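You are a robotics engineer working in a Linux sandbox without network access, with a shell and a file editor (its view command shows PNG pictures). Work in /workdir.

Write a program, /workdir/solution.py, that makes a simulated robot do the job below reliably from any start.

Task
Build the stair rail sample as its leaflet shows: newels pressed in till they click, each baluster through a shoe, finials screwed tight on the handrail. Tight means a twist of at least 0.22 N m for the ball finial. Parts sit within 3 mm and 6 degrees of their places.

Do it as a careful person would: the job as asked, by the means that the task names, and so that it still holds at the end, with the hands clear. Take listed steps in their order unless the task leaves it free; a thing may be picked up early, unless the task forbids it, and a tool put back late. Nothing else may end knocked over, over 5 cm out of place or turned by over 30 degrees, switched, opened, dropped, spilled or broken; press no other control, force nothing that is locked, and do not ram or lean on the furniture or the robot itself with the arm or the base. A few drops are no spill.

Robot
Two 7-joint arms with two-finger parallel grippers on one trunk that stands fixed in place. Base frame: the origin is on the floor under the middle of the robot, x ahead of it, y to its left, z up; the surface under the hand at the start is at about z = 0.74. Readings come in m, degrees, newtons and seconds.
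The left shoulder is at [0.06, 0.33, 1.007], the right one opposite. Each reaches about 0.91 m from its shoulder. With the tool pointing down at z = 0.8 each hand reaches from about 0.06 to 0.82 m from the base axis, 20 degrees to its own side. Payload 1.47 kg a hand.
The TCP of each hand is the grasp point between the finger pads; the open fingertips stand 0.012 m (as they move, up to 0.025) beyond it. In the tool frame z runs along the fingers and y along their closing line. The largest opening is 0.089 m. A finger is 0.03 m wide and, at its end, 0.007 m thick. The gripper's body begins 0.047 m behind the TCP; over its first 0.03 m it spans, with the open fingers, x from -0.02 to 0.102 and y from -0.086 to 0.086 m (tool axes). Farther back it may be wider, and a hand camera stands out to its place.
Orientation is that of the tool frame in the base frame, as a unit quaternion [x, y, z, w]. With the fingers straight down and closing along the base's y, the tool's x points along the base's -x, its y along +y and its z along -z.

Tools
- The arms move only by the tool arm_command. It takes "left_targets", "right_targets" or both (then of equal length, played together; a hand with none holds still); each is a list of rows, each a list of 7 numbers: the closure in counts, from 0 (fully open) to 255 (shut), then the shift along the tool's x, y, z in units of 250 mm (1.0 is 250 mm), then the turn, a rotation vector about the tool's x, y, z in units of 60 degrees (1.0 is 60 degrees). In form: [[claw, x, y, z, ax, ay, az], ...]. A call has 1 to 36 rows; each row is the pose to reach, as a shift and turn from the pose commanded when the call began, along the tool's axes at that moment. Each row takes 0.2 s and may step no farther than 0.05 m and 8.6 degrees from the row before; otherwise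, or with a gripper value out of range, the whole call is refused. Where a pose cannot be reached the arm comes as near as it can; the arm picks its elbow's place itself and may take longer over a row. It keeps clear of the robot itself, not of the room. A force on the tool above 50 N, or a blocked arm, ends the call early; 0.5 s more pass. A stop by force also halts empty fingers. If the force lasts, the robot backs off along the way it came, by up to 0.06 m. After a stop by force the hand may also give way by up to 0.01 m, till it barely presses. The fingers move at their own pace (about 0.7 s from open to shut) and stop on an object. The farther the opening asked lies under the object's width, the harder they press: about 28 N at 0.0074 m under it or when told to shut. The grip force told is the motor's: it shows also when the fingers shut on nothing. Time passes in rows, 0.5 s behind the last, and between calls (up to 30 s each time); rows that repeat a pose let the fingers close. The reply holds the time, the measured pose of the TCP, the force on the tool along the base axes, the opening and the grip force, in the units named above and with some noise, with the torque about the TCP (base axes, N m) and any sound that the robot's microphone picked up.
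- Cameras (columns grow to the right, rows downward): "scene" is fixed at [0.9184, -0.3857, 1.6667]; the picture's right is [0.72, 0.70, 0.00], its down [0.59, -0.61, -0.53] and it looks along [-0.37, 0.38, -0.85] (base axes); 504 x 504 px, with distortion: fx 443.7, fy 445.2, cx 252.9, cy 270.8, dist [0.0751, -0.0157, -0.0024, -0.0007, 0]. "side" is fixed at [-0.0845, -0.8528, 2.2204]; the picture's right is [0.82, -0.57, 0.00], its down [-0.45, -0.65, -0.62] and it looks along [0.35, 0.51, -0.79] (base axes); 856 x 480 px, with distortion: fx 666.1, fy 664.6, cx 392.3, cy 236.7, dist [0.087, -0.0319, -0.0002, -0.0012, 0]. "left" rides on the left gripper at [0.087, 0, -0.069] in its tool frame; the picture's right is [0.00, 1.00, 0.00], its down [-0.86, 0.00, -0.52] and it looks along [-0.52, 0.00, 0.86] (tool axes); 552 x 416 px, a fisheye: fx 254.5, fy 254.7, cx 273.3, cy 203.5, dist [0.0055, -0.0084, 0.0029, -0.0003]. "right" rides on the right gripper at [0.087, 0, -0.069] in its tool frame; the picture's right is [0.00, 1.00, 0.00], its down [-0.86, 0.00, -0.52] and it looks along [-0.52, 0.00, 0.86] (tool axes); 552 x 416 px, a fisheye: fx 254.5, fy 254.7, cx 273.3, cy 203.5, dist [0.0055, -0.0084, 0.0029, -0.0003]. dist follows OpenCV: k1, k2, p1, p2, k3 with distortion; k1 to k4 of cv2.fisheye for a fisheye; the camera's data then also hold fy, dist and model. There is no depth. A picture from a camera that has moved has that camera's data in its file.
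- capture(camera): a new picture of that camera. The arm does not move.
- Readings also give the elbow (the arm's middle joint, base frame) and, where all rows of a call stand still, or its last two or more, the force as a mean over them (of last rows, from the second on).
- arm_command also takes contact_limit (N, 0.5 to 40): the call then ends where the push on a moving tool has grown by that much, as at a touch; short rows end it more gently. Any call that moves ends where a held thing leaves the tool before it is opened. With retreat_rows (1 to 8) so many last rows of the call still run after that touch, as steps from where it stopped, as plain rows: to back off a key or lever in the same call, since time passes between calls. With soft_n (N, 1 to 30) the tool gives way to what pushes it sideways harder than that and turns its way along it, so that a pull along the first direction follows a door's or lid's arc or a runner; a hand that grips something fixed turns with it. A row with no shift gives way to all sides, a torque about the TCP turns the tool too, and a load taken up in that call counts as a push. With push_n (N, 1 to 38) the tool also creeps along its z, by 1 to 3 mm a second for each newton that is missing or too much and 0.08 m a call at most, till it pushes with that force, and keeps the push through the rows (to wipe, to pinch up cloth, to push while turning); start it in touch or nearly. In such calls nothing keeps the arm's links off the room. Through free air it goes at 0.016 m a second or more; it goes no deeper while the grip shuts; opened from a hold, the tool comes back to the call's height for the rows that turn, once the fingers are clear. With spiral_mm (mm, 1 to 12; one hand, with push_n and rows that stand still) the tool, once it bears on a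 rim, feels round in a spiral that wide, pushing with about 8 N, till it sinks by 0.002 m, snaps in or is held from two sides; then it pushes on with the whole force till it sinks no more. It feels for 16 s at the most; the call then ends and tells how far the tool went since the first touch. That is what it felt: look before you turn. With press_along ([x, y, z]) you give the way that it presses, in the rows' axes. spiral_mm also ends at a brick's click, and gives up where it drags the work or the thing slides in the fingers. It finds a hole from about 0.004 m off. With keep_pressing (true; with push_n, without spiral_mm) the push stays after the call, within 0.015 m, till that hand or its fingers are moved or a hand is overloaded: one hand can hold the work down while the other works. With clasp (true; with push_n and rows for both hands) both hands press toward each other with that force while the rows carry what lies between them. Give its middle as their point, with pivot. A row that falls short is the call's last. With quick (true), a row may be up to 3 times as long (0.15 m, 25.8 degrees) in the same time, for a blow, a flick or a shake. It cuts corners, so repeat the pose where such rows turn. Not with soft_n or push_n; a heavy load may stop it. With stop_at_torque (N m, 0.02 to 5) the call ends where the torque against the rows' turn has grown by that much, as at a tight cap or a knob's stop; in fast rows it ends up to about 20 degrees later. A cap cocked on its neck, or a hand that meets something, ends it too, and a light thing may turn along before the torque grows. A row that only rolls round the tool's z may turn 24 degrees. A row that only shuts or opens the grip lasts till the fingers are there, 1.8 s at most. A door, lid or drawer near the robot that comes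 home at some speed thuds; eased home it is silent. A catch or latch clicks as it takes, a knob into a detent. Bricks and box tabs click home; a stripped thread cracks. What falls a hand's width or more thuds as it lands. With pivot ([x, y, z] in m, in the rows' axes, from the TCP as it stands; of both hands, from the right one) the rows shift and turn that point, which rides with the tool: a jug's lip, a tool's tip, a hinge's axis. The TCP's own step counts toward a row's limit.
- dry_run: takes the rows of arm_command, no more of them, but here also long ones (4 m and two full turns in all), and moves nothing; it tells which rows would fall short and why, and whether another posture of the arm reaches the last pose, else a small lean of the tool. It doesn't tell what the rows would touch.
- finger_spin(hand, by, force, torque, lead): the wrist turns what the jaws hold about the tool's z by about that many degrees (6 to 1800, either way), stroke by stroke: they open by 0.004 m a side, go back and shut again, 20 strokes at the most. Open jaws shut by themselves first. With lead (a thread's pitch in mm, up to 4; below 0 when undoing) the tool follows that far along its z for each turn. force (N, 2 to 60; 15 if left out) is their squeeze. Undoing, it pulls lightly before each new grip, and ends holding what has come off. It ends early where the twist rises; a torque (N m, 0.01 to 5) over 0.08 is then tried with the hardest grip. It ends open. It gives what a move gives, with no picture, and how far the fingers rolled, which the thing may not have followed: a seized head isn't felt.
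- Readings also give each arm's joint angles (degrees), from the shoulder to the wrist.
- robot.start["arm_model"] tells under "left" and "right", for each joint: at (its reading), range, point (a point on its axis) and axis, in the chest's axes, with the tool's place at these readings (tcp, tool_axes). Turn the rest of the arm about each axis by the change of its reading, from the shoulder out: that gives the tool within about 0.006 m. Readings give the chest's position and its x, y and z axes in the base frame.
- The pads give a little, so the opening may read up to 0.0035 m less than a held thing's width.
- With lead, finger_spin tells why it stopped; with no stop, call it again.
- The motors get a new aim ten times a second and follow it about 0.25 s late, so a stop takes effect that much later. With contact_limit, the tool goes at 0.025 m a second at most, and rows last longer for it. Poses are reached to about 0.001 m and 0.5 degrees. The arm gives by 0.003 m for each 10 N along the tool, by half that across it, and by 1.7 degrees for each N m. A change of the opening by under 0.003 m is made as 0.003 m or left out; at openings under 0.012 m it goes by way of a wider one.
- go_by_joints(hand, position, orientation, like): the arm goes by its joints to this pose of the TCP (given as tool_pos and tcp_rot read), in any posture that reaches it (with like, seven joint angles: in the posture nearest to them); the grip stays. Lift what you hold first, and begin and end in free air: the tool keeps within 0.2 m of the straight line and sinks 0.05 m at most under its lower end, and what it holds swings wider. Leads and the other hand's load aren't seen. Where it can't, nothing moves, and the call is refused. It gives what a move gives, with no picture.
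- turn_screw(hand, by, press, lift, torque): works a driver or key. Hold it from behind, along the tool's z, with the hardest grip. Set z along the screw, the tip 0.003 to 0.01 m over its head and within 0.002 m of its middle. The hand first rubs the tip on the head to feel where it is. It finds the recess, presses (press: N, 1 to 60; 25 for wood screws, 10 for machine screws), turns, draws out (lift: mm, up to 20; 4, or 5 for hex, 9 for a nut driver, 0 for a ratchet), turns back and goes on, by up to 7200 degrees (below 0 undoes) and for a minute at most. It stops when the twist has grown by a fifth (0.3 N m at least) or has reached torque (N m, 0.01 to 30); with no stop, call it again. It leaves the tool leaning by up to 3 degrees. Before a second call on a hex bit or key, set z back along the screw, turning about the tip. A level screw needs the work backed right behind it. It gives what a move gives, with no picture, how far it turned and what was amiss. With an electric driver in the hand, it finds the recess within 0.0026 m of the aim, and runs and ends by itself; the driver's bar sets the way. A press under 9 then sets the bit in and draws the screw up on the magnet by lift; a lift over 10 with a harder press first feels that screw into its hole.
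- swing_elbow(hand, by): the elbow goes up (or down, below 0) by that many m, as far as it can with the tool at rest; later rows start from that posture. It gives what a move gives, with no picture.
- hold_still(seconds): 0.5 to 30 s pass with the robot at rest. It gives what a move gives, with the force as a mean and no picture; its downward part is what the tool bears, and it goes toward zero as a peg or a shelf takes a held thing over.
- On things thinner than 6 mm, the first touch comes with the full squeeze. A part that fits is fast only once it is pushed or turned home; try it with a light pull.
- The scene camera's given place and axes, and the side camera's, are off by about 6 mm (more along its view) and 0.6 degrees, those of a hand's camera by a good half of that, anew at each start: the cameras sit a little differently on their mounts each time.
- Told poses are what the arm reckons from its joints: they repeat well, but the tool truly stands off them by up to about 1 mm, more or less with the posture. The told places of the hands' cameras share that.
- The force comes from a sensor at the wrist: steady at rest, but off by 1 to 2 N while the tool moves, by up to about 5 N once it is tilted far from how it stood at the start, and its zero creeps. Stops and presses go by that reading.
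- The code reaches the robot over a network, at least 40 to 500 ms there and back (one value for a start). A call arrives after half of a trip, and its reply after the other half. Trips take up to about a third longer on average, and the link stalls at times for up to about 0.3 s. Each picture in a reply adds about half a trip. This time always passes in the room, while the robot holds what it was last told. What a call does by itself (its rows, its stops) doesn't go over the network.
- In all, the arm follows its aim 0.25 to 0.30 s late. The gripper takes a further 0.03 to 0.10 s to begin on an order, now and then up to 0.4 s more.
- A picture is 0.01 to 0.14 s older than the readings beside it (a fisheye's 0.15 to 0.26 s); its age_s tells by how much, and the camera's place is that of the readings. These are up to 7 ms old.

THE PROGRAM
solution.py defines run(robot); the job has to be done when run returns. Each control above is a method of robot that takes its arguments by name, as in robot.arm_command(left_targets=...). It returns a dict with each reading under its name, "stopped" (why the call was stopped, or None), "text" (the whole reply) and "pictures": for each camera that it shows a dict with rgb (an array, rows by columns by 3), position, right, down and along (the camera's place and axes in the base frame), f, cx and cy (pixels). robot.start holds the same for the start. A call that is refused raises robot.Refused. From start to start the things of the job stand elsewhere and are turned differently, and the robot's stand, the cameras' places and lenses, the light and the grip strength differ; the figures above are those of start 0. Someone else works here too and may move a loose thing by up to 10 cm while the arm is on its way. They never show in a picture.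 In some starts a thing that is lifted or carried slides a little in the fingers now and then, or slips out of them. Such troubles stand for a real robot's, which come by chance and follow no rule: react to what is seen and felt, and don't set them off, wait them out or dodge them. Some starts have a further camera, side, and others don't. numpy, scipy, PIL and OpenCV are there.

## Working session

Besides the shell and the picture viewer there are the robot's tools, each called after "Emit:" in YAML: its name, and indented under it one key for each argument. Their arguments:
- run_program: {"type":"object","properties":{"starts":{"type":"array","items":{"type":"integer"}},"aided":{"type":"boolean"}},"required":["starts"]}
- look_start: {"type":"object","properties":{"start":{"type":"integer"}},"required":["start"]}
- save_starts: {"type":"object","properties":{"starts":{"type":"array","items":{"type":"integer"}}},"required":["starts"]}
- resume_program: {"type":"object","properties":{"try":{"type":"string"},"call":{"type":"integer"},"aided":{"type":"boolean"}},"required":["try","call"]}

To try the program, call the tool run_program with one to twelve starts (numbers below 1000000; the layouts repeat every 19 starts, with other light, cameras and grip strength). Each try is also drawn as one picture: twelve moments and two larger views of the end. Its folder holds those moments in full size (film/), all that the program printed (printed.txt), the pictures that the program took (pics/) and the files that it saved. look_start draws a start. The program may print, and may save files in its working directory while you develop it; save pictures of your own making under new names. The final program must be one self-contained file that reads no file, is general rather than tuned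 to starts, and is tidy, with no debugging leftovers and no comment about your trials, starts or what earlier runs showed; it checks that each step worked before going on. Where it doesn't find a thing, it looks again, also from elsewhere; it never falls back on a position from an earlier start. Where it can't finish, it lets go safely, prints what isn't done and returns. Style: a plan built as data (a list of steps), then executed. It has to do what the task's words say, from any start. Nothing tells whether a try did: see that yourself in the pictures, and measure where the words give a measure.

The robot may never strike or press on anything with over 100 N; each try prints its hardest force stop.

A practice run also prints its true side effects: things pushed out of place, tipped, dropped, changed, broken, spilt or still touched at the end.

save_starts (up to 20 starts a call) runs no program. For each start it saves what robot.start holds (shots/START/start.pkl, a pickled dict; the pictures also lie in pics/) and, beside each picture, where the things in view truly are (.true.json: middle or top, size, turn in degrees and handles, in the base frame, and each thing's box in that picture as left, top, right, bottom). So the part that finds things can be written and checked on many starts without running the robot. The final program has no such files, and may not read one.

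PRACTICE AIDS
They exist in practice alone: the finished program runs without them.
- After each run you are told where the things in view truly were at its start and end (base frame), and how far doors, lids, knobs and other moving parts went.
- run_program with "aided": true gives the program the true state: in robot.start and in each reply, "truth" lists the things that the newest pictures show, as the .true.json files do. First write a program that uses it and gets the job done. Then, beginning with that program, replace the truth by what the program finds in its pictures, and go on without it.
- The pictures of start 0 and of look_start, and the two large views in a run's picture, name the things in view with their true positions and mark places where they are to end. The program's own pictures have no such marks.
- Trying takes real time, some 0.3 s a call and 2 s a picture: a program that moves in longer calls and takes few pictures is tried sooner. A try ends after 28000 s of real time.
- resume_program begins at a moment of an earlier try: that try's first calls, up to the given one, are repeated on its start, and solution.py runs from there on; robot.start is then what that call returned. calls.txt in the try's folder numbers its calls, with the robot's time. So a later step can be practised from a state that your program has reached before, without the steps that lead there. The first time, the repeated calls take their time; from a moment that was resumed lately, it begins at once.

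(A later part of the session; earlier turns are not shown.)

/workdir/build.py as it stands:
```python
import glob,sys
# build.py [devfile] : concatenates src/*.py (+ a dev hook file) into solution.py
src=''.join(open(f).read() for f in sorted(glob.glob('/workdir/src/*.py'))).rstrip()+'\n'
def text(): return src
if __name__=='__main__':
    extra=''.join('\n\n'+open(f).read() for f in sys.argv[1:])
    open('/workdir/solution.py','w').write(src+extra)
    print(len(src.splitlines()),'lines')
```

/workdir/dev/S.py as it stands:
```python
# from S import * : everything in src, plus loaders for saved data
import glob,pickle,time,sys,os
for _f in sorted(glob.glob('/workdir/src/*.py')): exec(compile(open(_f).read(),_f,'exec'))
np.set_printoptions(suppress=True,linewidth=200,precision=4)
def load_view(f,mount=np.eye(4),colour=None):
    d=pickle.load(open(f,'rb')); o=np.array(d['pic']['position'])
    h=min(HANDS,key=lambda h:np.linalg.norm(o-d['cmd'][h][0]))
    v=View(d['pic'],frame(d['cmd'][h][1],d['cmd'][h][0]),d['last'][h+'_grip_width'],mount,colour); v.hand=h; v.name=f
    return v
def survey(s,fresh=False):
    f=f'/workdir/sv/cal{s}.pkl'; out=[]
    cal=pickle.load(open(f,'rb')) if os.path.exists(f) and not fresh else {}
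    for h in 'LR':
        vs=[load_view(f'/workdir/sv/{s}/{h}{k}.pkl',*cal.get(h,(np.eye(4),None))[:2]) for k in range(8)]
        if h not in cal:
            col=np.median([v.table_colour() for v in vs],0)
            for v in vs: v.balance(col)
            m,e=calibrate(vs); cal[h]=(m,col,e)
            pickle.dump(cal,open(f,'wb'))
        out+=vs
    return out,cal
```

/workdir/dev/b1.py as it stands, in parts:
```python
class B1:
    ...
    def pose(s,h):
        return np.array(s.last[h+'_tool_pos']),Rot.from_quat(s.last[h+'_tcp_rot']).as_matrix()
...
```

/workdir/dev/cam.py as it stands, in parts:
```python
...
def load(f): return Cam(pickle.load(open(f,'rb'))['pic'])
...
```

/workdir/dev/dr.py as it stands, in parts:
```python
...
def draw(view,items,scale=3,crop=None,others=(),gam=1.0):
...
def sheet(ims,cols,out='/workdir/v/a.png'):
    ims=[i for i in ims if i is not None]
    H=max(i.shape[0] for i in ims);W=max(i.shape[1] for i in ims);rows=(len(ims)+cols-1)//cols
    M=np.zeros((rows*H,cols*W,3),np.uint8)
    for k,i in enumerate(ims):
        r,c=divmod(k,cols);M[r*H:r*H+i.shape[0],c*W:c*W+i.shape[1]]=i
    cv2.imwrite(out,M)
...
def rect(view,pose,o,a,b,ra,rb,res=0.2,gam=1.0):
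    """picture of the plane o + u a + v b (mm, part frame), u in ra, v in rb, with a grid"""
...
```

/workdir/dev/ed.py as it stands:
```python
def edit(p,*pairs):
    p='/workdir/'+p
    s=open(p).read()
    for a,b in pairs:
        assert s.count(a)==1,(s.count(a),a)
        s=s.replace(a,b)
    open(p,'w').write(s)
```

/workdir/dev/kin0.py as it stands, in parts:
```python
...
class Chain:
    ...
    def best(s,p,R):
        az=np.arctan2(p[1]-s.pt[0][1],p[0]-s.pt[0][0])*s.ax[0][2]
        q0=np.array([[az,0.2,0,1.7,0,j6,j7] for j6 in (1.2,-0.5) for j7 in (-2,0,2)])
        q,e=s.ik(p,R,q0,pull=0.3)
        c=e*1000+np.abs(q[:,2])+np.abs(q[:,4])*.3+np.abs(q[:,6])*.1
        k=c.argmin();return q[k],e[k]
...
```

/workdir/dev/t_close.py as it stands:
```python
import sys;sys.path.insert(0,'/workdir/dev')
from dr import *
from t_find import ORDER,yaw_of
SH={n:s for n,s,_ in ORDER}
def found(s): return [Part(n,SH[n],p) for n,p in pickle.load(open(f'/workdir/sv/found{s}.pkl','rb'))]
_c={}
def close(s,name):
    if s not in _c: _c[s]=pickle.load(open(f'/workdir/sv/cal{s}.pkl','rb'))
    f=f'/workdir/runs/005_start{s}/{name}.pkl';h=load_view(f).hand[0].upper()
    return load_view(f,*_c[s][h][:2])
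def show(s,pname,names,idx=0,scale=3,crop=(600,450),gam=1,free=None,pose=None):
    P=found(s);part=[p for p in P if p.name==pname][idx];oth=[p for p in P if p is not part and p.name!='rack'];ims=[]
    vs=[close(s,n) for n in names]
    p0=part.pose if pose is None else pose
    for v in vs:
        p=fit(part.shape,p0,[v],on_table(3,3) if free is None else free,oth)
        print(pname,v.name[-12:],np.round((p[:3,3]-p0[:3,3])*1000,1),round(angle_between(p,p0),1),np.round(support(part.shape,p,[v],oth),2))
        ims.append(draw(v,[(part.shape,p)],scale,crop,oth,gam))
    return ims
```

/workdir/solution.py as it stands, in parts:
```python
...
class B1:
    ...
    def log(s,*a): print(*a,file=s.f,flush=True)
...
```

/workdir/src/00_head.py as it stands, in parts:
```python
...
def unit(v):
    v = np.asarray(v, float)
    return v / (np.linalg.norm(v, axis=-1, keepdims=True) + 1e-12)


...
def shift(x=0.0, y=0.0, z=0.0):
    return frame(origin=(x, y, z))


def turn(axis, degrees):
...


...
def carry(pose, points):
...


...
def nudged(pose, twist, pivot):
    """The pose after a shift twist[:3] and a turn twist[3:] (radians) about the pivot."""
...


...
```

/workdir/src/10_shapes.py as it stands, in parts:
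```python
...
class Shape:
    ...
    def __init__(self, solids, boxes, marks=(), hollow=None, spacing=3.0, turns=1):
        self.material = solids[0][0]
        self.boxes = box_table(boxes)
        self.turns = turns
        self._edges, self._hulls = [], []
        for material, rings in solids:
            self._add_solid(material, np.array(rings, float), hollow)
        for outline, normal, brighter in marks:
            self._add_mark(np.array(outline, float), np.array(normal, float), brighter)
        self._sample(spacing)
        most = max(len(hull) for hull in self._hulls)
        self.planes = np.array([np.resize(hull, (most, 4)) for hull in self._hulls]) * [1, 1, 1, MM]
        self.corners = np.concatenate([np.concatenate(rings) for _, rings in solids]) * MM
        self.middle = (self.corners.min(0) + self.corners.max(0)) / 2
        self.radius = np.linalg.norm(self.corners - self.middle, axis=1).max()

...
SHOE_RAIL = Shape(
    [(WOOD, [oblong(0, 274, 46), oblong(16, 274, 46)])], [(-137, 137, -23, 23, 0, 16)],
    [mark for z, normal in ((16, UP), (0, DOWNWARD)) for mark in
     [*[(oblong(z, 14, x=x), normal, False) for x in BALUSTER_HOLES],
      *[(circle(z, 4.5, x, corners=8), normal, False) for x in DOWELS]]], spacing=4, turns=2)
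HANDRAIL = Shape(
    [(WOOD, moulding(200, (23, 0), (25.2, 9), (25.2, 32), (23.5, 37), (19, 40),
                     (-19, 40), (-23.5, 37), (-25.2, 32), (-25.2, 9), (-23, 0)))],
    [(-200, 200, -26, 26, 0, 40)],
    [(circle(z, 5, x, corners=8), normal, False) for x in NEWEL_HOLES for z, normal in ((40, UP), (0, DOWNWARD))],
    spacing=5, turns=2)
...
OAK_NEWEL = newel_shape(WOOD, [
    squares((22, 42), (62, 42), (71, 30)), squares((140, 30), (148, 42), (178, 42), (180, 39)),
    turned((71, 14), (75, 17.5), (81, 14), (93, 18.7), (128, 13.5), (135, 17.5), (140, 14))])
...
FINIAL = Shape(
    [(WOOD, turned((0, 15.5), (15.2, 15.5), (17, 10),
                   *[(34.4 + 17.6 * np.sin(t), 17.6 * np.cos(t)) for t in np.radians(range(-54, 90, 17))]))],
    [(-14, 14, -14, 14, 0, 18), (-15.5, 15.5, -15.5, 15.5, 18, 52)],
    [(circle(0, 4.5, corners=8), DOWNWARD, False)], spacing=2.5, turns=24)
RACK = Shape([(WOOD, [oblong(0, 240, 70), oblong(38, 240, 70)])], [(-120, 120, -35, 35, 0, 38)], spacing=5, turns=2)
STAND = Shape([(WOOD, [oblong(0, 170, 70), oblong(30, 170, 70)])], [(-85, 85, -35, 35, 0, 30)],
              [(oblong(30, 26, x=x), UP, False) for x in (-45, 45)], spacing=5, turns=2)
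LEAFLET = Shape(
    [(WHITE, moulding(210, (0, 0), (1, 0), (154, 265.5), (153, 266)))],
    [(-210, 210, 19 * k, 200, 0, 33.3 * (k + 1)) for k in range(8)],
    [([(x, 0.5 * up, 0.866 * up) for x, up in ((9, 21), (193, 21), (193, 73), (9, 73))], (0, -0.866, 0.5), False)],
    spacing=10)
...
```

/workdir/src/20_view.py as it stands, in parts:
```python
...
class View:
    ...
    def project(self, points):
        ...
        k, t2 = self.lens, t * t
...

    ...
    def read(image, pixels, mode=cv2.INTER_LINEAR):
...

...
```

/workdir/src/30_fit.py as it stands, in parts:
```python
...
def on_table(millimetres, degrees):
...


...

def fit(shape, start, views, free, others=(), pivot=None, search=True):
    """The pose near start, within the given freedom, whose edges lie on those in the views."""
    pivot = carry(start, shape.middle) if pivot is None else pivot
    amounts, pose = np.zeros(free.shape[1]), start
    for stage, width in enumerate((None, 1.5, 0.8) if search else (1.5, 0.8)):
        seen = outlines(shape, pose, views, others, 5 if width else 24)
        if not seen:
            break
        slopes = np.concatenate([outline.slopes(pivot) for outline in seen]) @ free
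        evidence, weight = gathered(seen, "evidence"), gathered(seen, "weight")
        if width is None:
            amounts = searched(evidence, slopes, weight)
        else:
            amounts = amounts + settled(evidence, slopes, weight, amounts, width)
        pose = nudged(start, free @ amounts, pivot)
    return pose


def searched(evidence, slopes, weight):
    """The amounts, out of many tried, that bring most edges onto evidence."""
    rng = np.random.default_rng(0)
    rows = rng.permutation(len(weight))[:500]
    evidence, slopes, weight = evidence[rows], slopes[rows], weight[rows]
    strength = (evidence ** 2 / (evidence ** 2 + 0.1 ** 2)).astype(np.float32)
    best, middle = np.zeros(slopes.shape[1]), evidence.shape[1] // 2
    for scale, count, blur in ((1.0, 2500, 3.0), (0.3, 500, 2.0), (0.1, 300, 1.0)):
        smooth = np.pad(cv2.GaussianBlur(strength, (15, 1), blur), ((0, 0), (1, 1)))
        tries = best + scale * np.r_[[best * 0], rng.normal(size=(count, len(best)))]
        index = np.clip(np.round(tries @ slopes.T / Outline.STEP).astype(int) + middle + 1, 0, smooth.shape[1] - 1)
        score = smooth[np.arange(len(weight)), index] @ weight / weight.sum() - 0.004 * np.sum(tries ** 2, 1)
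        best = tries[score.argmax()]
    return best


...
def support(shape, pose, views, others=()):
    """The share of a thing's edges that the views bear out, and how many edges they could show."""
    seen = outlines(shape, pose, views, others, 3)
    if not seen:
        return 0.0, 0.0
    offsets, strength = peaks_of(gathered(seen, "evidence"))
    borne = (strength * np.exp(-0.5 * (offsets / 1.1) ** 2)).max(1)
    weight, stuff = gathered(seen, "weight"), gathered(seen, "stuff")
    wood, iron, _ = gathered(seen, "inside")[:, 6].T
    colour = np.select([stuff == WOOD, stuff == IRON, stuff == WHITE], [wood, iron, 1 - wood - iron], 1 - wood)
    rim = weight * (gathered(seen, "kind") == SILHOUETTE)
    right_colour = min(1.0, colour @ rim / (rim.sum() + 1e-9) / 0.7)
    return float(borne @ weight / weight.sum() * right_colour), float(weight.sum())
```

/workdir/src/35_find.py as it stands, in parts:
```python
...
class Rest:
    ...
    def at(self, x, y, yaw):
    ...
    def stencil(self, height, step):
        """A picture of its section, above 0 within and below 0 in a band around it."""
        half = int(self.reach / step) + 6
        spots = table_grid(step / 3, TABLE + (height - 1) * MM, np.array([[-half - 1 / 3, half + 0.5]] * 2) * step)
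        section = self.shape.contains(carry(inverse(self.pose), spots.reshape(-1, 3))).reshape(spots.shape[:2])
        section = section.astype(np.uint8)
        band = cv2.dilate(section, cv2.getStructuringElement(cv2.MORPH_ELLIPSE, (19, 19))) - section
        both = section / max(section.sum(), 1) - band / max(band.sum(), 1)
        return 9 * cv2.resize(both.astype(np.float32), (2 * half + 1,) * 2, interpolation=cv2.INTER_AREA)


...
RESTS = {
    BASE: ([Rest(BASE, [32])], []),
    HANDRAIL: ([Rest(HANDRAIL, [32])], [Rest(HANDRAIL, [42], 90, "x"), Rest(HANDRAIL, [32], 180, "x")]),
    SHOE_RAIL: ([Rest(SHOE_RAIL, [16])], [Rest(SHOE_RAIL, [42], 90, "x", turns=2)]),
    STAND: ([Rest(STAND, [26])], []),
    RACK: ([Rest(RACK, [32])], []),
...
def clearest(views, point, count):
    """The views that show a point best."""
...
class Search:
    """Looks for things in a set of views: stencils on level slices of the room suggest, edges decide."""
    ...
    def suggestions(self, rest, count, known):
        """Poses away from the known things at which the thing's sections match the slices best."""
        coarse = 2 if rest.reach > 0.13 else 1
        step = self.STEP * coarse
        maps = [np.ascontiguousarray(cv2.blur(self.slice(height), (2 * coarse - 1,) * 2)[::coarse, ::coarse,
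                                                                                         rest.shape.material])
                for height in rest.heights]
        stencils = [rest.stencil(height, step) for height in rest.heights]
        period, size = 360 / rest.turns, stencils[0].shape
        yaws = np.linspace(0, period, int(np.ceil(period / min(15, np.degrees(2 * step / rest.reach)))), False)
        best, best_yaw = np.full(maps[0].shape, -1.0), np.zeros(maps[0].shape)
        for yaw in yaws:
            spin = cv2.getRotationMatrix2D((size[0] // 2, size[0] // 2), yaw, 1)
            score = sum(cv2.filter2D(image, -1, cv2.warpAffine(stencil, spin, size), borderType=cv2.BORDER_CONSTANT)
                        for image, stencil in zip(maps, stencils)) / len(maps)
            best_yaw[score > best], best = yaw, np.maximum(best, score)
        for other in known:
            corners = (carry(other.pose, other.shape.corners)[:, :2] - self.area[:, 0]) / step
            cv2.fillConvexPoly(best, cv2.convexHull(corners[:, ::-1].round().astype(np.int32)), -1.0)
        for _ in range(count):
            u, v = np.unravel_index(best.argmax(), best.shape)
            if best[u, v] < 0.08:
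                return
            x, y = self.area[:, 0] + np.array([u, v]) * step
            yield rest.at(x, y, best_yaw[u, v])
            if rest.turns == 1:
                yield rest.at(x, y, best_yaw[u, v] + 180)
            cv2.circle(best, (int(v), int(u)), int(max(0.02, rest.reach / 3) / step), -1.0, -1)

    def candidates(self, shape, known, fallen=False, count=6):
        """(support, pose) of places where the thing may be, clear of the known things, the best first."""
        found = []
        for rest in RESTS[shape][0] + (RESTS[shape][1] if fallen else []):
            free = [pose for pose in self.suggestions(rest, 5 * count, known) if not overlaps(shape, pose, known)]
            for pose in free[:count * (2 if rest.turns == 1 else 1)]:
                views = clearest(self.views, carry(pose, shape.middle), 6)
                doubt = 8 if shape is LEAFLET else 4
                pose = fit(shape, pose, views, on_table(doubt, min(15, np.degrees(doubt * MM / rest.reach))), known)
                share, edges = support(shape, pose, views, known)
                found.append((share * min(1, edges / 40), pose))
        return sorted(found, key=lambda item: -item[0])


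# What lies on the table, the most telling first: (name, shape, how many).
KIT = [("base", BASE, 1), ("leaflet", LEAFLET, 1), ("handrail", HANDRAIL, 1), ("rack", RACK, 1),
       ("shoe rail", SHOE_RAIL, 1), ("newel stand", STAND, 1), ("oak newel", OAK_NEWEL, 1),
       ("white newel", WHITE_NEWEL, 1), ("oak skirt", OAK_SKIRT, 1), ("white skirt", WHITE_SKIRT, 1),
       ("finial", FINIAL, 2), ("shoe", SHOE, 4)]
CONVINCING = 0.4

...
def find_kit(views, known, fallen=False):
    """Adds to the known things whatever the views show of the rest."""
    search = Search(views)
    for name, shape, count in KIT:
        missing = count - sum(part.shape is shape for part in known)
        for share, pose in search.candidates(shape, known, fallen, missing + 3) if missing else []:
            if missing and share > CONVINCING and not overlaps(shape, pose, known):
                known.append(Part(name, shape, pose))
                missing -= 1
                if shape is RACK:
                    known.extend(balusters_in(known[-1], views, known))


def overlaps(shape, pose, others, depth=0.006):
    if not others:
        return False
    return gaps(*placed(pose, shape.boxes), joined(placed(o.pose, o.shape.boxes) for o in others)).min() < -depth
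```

View /workdir/v/a.png

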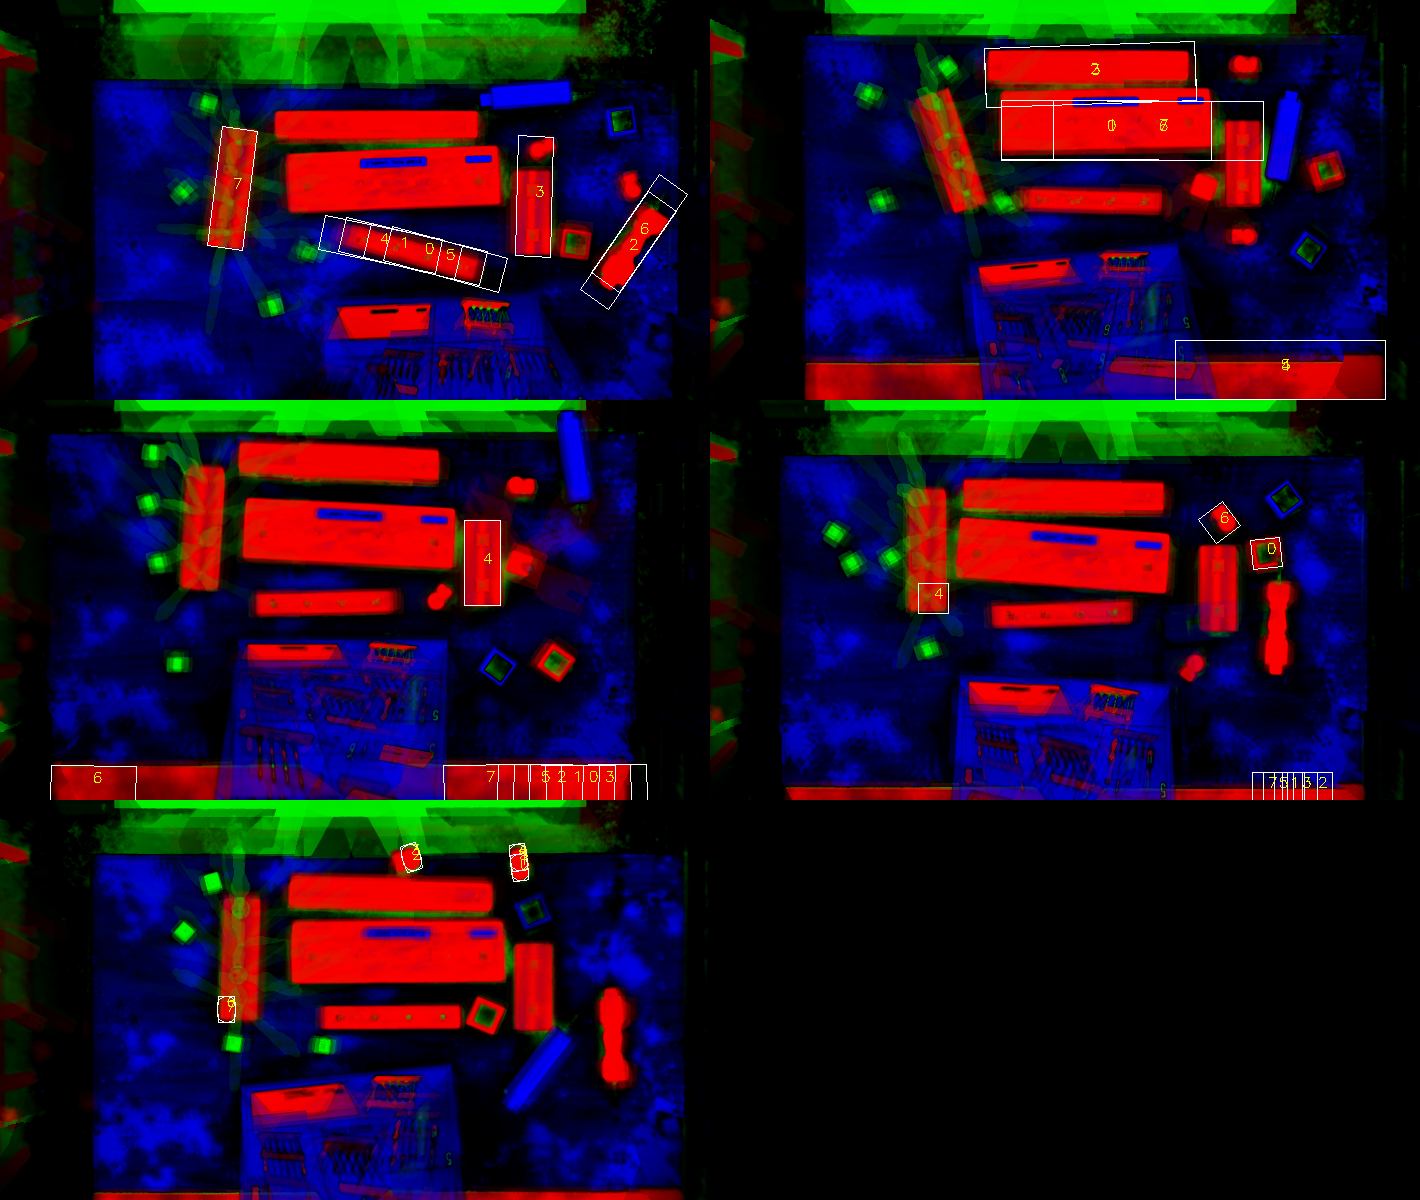

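```bash
cd /workdir; python3 - <<'E'
import sys;sys.path.insert(0,'dev')
from ed import edit
edit('src/10_shapes.py',("        self._edges, self._hulls = [], []\n","        self.labels = [np.array(outline) * MM for outline, _, brighter in marks if brighter]\n        self._edges, self._hulls = [], []\n"))
edit('src/35_find.py',
("        section = section.astype(np.uint8)\n","""        section = section.astype(np.uint8)
        for label in self.shape.labels:
            corners = (carry(self.pose, label) - spots[0, 0])[:, 1::-1] * 3 / step
            cv2.fillConvexPoly(section, corners.round().astype(np.int32), 0)
"""),
("borderType=cv2.BORDER_CONSTANT","borderType=cv2.BORDER_REPLICATE"),
("        for other in known:\n            corners","        best[best < cv2.dilate(best, np.ones((7, 7)))] = -1\n        for other in known:\n            corners"),
("count * (2 if rest.turns == 1 else 1)","count * (2 if rest.turns == 1 else 1)"),
("missing + 3","missing + 6"),
("doubt = 8 if shape is LEAFLET else 4","doubt = 8 if shape is LEAFLET else 5"),
("on_table(doubt, min(15, np.degrees(doubt * MM / rest.reach)))","on_table(doubt, np.degrees(doubt * MM / rest.reach))"))
edit('src/30_fit.py',
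('''def fit(shape, start''','''def evened(weight, slopes):
    """Weights that give every direction of motion the same say, so that a bar's ends count like its sides."""
    normal = slopes.T @ (slopes * weight[:, None])
    normal += 0.02 * np.trace(normal) / len(normal) * np.eye(len(normal))
    return weight * np.sum(slopes @ np.linalg.inv(normal) * slopes, 1)


def fit(shape, start'''),
("amounts = searched(evidence, slopes, weight)","amounts = searched(evidence, slopes, evened(weight, slopes))"),
('''    rows = rng.permutation(len(weight))[:500]
    evidence, slopes, weight = evidence[rows], slopes[rows], weight[rows]
''','''    rows, weight = np.unique(rng.choice(len(weight), 600, p=weight / weight.sum()), return_counts=True)
    evidence, slopes = evidence[rows], slopes[rows]
'''),
('''    return float(borne @ weight / weight.sum() * right_colour), float(weight.sum())''',
'''    say = evened(weight, np.concatenate([outline.slopes(pose[:3, 3])[:, :2] for outline in seen]))
    return float(borne @ say / say.sum() * right_colour), float(weight.sum())'''))
E
export OMP_NUM_THREADS=1 OPENBLAS_NUM_THREADS=1; (python3 dev/t_find.py 0 1 2 3 4 5 6 7 8 9 > /tmp/a 2>&1 & python3 dev/t_find.py 10 11 12 13 14 15 16 17 18 > /tmp/b 2>&1; wait); echo "      base     leaflet  handrail rack     shoerail stand    oaknewel whnewel  oakskirt whskirt  finial   shoe"; cat /tmp/a /tmp/b | cut -c1-170
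```

```text
      base     leaflet  handrail rack     shoerail stand    oaknewel whnewel  oakskirt whskirt  finial   shoe
 0 20 74/41/18 63/23/23 66/9/9   60/16/16 76/10/10 78/18/18 58/22/22 58/29/27 64/8/8   63/31/31 67/37/14 89/23/23 [] 24
 1 20 69/39/15 59/34/34 64/20/20 63/16/16 68/44/44 77/16/16 54/7/7   48/33/19 65/9/9   60/30/30 73/39/13 85/27/27 [('white newel', 33)] 25
 2 20 71/39/12 57/25/25 65/24/24 69/14/14 80/9/9   67/9/9   41/9/9   46/19/19 53/6/6   53/17/17 62/35/7  92/28/28 [] 26
 3 20 70/35/13 59/18/18 56/16/16 63/15/15 73/10/10 78/13/13 57/17/17 51/15/15 60/8/8   60/60/24 64/32/27 81/27/27 [] 27
 4 20 68/36/13 63/15/15 62/13/13 52/16/16 66/29/29 78/10/10 54/16/16 46/14/14 59/14/14 60/23/23 63/33/28 84/25/25 [] 26
 5 15 67/32/30 58/14/14 56/28/28 22/20/20 76/30/30 77/28/28 56/20/20 55/17/17 62/17/17 60/21/21 62/34/23 84/26/26 [('twisted baluster', 1000), ('knuckle baluster', 1000),
 6 20 70/35/12 61/14/14 61/26/26 59/18/18 73/35/35 75/9/9   51/16/16 48/20/20 57/9/9   56/31/31 63/33/23 87/28/28 [] 24
 7 20 72/38/28 61/34/34 67/20/20 67/10/10 73/15/15 75/20/20 54/32/32 45/13/13 57/9/9   52/20/20 64/37/28 91/30/30 [] 25
 8 20 74/40/31 60/20/20 60/13/13 62/17/17 76/13/13 82/12/12 61/20/20 58/43/43 63/9/9   61/28/28 67/37/6  90/26/26 [] 25
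 9 19 65/33/12 59/14/14 58/20/20 59/14/14 66/45/45 70/13/13 49/19/19 47/22/13 55/7/7   51/19/19 35/29/29 75/27/27 [] 25
10 19 71/37/25 59/18/18 61/10/10 53/20/20 68/12/12 77/22/22 49/16/16 59/13/13 6/6/6    63/24/24 71/37/26 90/27/27 [('oak newel skirt', 1000), ('oak newel', 4)] 24
11 20 67/33/20 60/24/24 62/25/25 59/18/18 74/17/17 73/19/19 48/9/9   58/31/31 60/15/15 60/22/22 66/40/21 84/25/25 [] 25
12 20 74/39/30 53/32/32 56/13/13 59/16/16 74/17/17 77/13/13 54/19/19 55/27/24 55/7/7   56/20/20 58/36/11 86/23/23 [] 26
13 19 73/39/28 60/25/25 62/24/24 58/16/16 75/9/9   78/16/16 59/22/22 40/22/21 66/8/8   63/25/25 70/34/9  89/25/25 [('white newel', 1000)] 27
14 20 70/35/27 64/20/20 63/11/11 59/13/13 71/17/17 79/10/10 60/18/18 64/33/33 64/13/13 60/25/25 69/35/25 89/27/27 [] 26
15 20 70/35/18 53/14/14 53/12/12 44/22/22 71/23/23 70/11/11 51/16/16 53/38/38 58/13/13 57/21/21 64/34/28 77/30/30 [] 24
16 19 69/37/13 61/18/18 63/13/13 63/11/11 67/12/12 74/10/10 55/17/17 54/28/28 57/13/13 56/20/20 34/31/31 89/23/23 [('ball finial', 143)] 25
17 19 68/37/12 58/16/16 57/25/25 48/10/10 71/16/16 71/11/11 51/18/18 38/19/19 52/7/7   50/18/18 56/37/22 79/22/22 [('white newel', 1000)] 25
18 20 69/34/26 51/15/15 58/12/12 54/9/9   75/17/17 75/9/9   48/16/16 44/13/13 57/13/13 58/21/21 63/35/24 84/26/26 [] 26
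```

```bash
cd /workdir; python3 - <<'E'
import sys;sys.path.insert(0,'dev')
from ed import edit
edit('src/35_find.py',
("""            if rest.turns == 1:
                yield rest.at(x, y, best_yaw[u, v] + 180)
""","""            if rest.turns == 1:
                yield shift(x, y) @ turn("z", best_yaw[u, v]) @ reversed_ @ rest.pose
"""),
("""        best[best < cv2.dilate""","""        heart = (np.argwhere(stencils[0] > 0).mean(0) - size[0] // 2) * step
        reversed_ = shift(*2 * heart) @ turn("z", 180)
        best[best < cv2.dilate"""))
E
cat > /tmp/t.py <<'E'
import sys;sys.path.insert(0,'/workdir/dev')
from t_close import *
from tr import truth
ims=[]
for s,shape,nk,pt in ((5,RACK,3,(0.474,-0.37,0.76)),(10,OAK_SKIRT,12,(0.503,0.413,0.753)),(9,FINIAL,14,(0.315,0.1,0.757)),(16,FINIAL,14,(0.325,0.095,0.757))):
    vs,_=survey(s);se=Search(vs);known=found(s)[:nk];r=RESTS[shape][0][0]
    sg=list(se.suggestions(r,30,known));d=[np.linalg.norm(carry(p,shape.middle)-pt) for p in sg];k=int(np.argmin(d));p=sg[k]
    V=clearest(vs,carry(p,shape.middle),6);q=fit(shape,p,V,on_table(5,np.degrees(.005/r.reach)),known)
    print(s,k,round(d[k]*1000),overlaps(shape,p,known),carry(q,shape.middle),support(shape,q,V,known))
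    ims+=[draw(v,[(shape,q)],2 if shape is RACK else 4,(400,300),known) for v in V[:4]]
sheet([i if i is not None else np.zeros((9,9,3),np.uint8) for i in ims],4)
E
python3 /tmp/t.py
```

```text
5 7 4 False [ 0.4735 -0.3694  0.759 ] (0.5355754081609696, 961.4048075801725)
10 0 3 True [0.5035 0.4139 0.753 ] (0.6139943054998983, 813.4324549724813)
9 3 22 False [0.3276 0.1229 0.7575] (0.2995574054265211, 208.6233633225375)
16 3 14 False [0.3106 0.0942 0.7575] (0.3072347365279558, 211.72278381476053)
```

View /workdir/v/a.png

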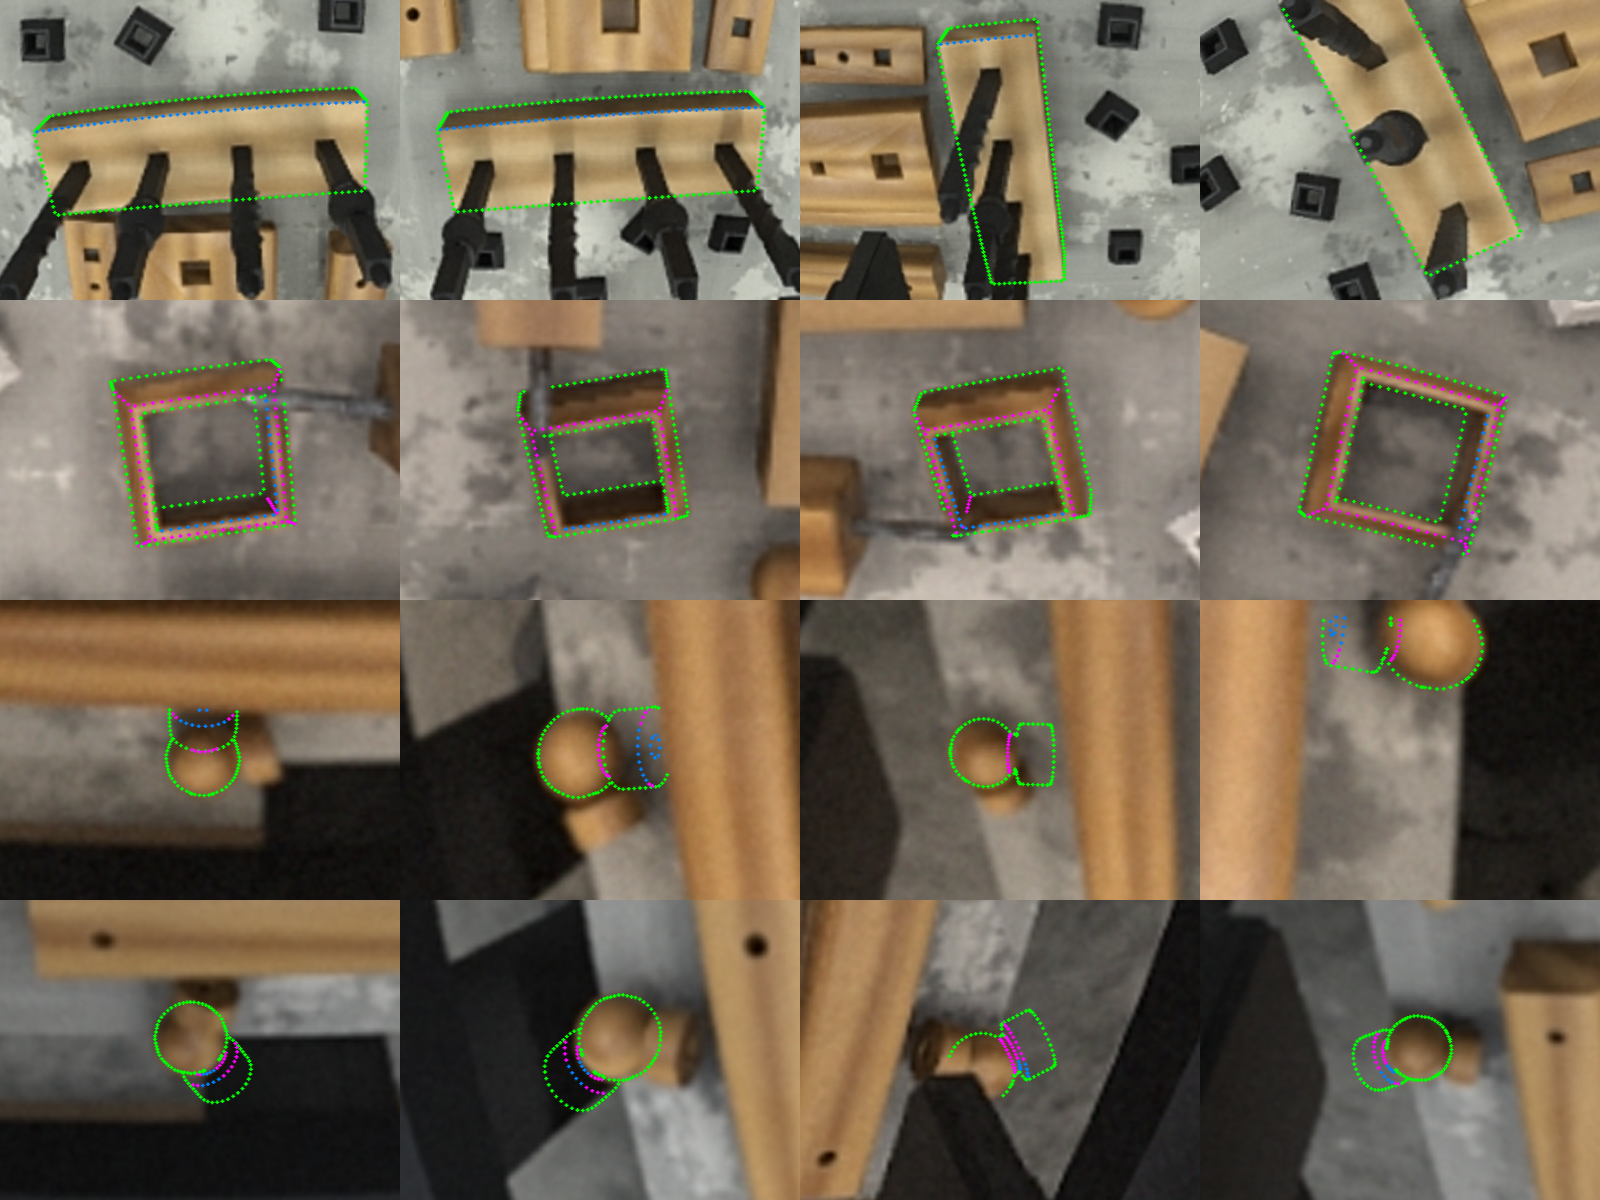

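```bash
cd /workdir; python3 - <<'E'
import sys;sys.path.insert(0,'dev')
from ed import edit
edit('src/35_find.py',
("depth=0.006","depth=0.01"),
('''("handrail", HANDRAIL, 1), ("rack", RACK, 1),
       ("shoe rail", SHOE_RAIL, 1), ("newel stand", STAND, 1), ("oak newel", OAK_NEWEL, 1),
''','''("handrail", HANDRAIL, 1), ("shoe rail", SHOE_RAIL, 1),
       ("newel stand", STAND, 1), ("oak newel", OAK_NEWEL, 1), ("rack", RACK, 1),
'''),
('''                share, edges = support(shape, pose, views, known)
''','''                if shape is FINIAL and rest.turns == 1:
                    pose = fit(shape, swung_round(pose, views, known), views, on_table(2, 10), known)
                share, edges = support(shape, pose, views, known)
'''),
('''# What lies on''','''def swung_round(pose, views, known):
    """A lying finial turned about its ball to where the views show its collar."""
    ball = carry(pose, BALL)
    return max((nudged(pose, np.radians([0, 0, 0, 0, 0, yaw]), ball) for yaw in range(0, 360, 20)),
               key=lambda tried: support(FINIAL, tried, views, known)[0])


# What lies on'''),
("CONVINCING = 0.4","CONVINCING = 0.38"))
edit('src/10_shapes.py',("RACK = Shape","BALL = np.array([0, 0, 34.4]) * MM\nRACK = Shape"))
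E
export OMP_NUM_THREADS=1 OPENBLAS_NUM_THREADS=1; (python3 dev/t_find.py 0 1 2 3 4 5 6 7 8 9 > /tmp/a 2>&1 & python3 dev/t_find.py 10 11 12 13 14 15 16 17 18 > /tmp/b 2>&1; wait); echo "      base     leaflet  handrail shoerail stand    oaknewel rack     whnewel  oakskirt whskirt  finial   shoe"; cat /tmp/a /tmp/b | cut -c1-170
cat > /tmp/t.py <<'E'
import sys;sys.path.insert(0,'/workdir/dev')
from t_close import *
ims=[];a=np.radians(30)
for s in range(19):
    vs,_=survey(s);p=[p for p in found(s) if p.name=='leaflet'][0].pose;c=carry(p,[-.1,.025,.045])
    V=sorted(clearest(vs,c,4),key=lambda v:-(unit(v.eye-c)@(p[:3,:3]@[0,-.866,.5]))*v.read(v.free,v.project(c+np.array([[0,.06,0],[0,-.06,0],[0,0,.04]]))[None]).min()/np.linalg.norm(v.eye-c))
    ims.append(rect(V[0],p,(0,0,0),(1,0,0),(0,np.sin(a),np.cos(a)),(-170,60),(5,95),0.5))
sheet(ims,4)
E
python3 /tmp/t.py
```

```text
      base     leaflet  handrail shoerail stand    oaknewel rack     whnewel  oakskirt whskirt  finial   shoe
 0 20 74/41/18 63/23/23 66/9/9   76/11/11 78/27/27 58/39/22 60/2/2   58/44/44 64/8/8   63/31/31 67/37/15 89/23/23 [] 26
 1 20 69/39/15 59/34/34 64/20/20 68/44/44 77/25/25 54/19/19 63/2/2   63/48/48 65/9/9   60/30/30 74/39/13 85/27/27 [] 27
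 2 20 71/39/12 57/25/25 65/24/24 80/9/9   67/28/28 41/21/21 69/11/11 46/19/19 53/6/6   53/19/19 62/35/8  92/28/28 [] 26
 3 20 70/35/13 59/18/18 56/16/16 73/16/16 78/29/29 57/57/17 63/8/8   51/15/15 60/8/8   60/60/24 65/32/27 81/27/27 [] 29
 4 20 68/35/13 63/15/15 62/13/13 66/29/29 78/23/23 54/19/19 52/9/9   46/14/14 59/14/14 60/23/23 63/63/29 84/25/25 [] 28
 5 20 67/31/30 58/14/14 56/28/28 76/30/30 77/28/28 56/56/20 54/11/11 55/41/41 62/11/11 60/22/22 62/34/24 88/26/26 [] 27
 6 20 70/35/12 61/14/14 61/26/26 73/35/35 75/27/27 51/51/18 59/10/10 48/20/20 57/9/9   56/31/31 63/33/23 87/28/28 [] 27
 7 20 72/38/28 61/34/34 67/20/20 73/15/15 75/30/30 54/54/32 67/11/11 45/13/13 57/9/9   52/20/20 64/39/29 91/30/30 [] 29
 8 20 74/40/31 60/20/20 60/13/13 73/27/27 82/23/23 61/61/21 62/7/7   58/58/43 63/9/9   61/28/28 67/38/6  90/26/26 [] 28
 9 20 65/33/12 59/14/14 58/20/20 66/45/45 70/28/28 49/49/19 59/9/9   47/36/36 55/7/7   51/19/19 58/57/24 75/27/27 [] 29
10 20 71/37/25 59/18/18 61/10/10 68/14/14 77/22/22 49/49/18 53/9/9   59/13/13 61/6/6   63/24/24 71/37/28 90/27/27 [('oak newel', 4)] 27
11 20 67/33/20 60/24/24 62/25/25 74/17/17 73/30/30 48/17/17 59/11/11 58/44/44 60/15/15 60/22/22 66/39/22 84/25/25 [] 27
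12 20 74/36/30 53/32/32 56/13/13 74/17/17 77/27/27 54/53/33 59/2/2   55/41/41 55/7/7   56/20/20 58/35/18 86/23/23 [] 28
13 20 73/39/28 60/25/25 62/24/24 75/8/8   78/27/27 59/59/22 58/2/2   56/40/40 66/8/8   63/25/25 70/34/15 89/25/25 [] 27
14 20 70/36/27 64/20/20 63/11/11 71/17/17 79/28/28 60/60/20 59/10/10 64/49/49 64/13/13 60/25/25 69/35/25 89/27/27 [] 27
15 20 70/35/18 53/14/14 53/12/12 71/23/23 70/24/24 51/16/16 44/10/10 53/53/38 58/13/13 57/21/21 64/34/29 77/30/30 [] 27
16 20 69/37/13 61/18/18 63/13/13 67/14/14 74/27/27 55/55/20 63/9/9   54/39/39 57/14/14 56/20/20 56/56/28 89/26/26 [] 28
17 20 68/37/12 58/16/16 57/25/25 71/16/16 71/21/21 51/51/18 48/9/9   52/38/38 52/7/7   50/18/18 55/37/28 79/22/22 [] 29
18 20 69/34/26 51/15/15 58/12/12 75/17/17 75/29/29 48/47/18 54/8/8   44/16/16 57/13/13 58/21/21 63/35/28 84/26/26 [] 30
```

View /workdir/v/a.png

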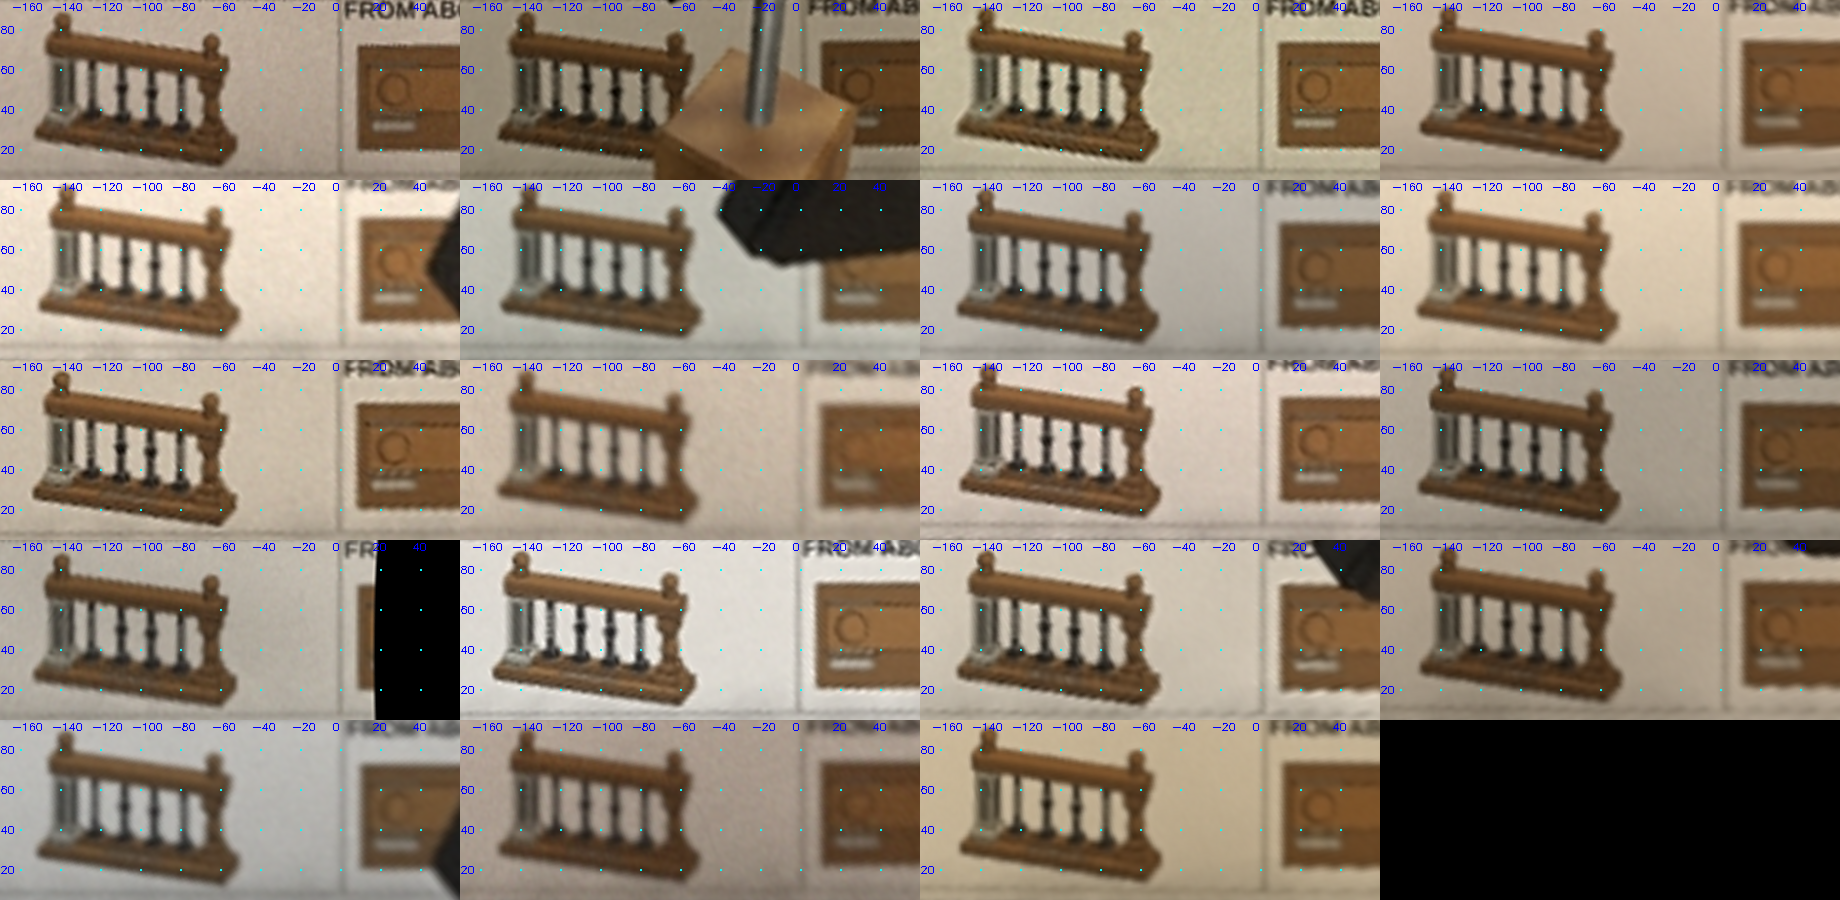

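```bash
cd /workdir
python3 - <<'E'
import re,numpy as np,glob
rows=[]
for f in glob.glob('/workdir/sv/*/log.txt'):
    last={};t0=0;snap=False
    for l in open(f):
        if l.startswith('snap'): snap=True
        m=re.match(r'go (\w+) .* J (\[.*?\]) F .* t ([\d.]+)',l)
        if m:
            h=m[1];q=np.array(eval(m[2]));t=float(m[3])
            if h in last and snap: rows.append((np.abs(q-last[h]).max(),np.linalg.norm(q-last[h]),t-t0,f[12:14],np.abs(q-last[h]).argmax()))
            last[h]=q;t0=t;snap=False
for s in ('3/','12'):
    print(sorted([(round(r[0]),round(r[2],1),int(r[4])) for r in rows if r[3]==s]))
E
head -30 sv/3/calls.txt | cut -c1-150; python3 -c "
import pickle;d=pickle.load(open('/workdir/shots/3/start.pkl','rb'));print(d['arm_model']['left'])"
```

```text
[(26, 3.4, 6), (27, 3.4, 6), (33, 2.6, 0), (33, 2.6, 6), (37, 3.5, 6), (37, 3.6, 6), (53, 3.2, 3), (53, 3.8, 3), (77, 3.6, 6), (78, 4.4, 6), (96, 3.9, 6), (96, 4.0, 6), (109, 4.2, 6), (109, 4.2, 6), (111, 4.9, 6), (111, 5.0, 6)]
[(26, 4.3, 6), (26, 4.3, 6), (33, 3.7, 0), (33, 3.9, 0), (37, 4.6, 6), (37, 4.6, 6), (53, 4.1, 3), (53, 4.3, 3), (78, 4.5, 6), (78, 4.6, 6), (96, 5.0, 6), (96, 5.1, 6), (108, 5.1, 6), (109, 5.1, 6), (111, 5.3, 6), (111, 6.0, 6)]
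1 3.0 s go_by_joints
2 5.5 s go_by_joints
3 6.6 s hold_still
4 6.7 s capture
5 9.9 s go_by_joints
6 10.9 s hold_still
7 11.0 s capture
8 13.7 s go_by_joints
9 14.8 s hold_still
10 14.8 s capture
11 17.9 s go_by_joints
12 18.9 s hold_still
13 19.0 s capture
14 20.5 s go_by_joints
15 21.6 s hold_still
16 21.7 s capture
17 24.4 s go_by_joints
18 25.5 s hold_still
19 25.6 s capture
20 27.8 s go_by_joints
21 28.8 s hold_still
22 28.9 s capture
23 31.3 s go_by_joints
24 32.4 s hold_still
25 32.5 s capture
26 36.3 s go_by_joints
27 39.6 s go_by_joints
28 40.7 s hold_still
29 40.8 s capture
30 43.2 s go_by_joints
{'at': [40.51, -11.62, -13.14, 114.27, -2.73, 77.08, -151.77], 'range': [[-175.0, 175.0], [-116.0, 118.0], [-175.0, 175.0], [-3.0, 181.0], [-175.0, 175.0], [-95.0, 178.0], [-175.0, 175.0]], 'point': [[0.06, 0.33, 0.0], [0.06, 0.33, 0.0], [0.0151, 0.3683, 0.287], [0.061, 0.3449, 0.2973], [0.372, 0.182, 0.2961], [0.372, 0.182, 0.2961], [0.439, 0.1461, 0.1991]], 'axis': [[0.0, 0.0, -1.0], [0.6496, 0.7603, 0.0], [0.1531, -0.1308, -0.9795], [0.4633, 0.885, -0.0458], [-0.8587, 0.4611, 0.2238], [0.4732, 0.881, 0.0007], [-0.0001, -0.0007, 1.0]], 'slides': [False, False, False, False, False, False, False], 'tcp': [0.439, 0.1462, 0.0493], 'tool_axes': [[-1.0, 0.0002, -0.0001], [0.0002, 1.0, 0.0007], [0.0001, 0.0007, -1.0]]}
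```

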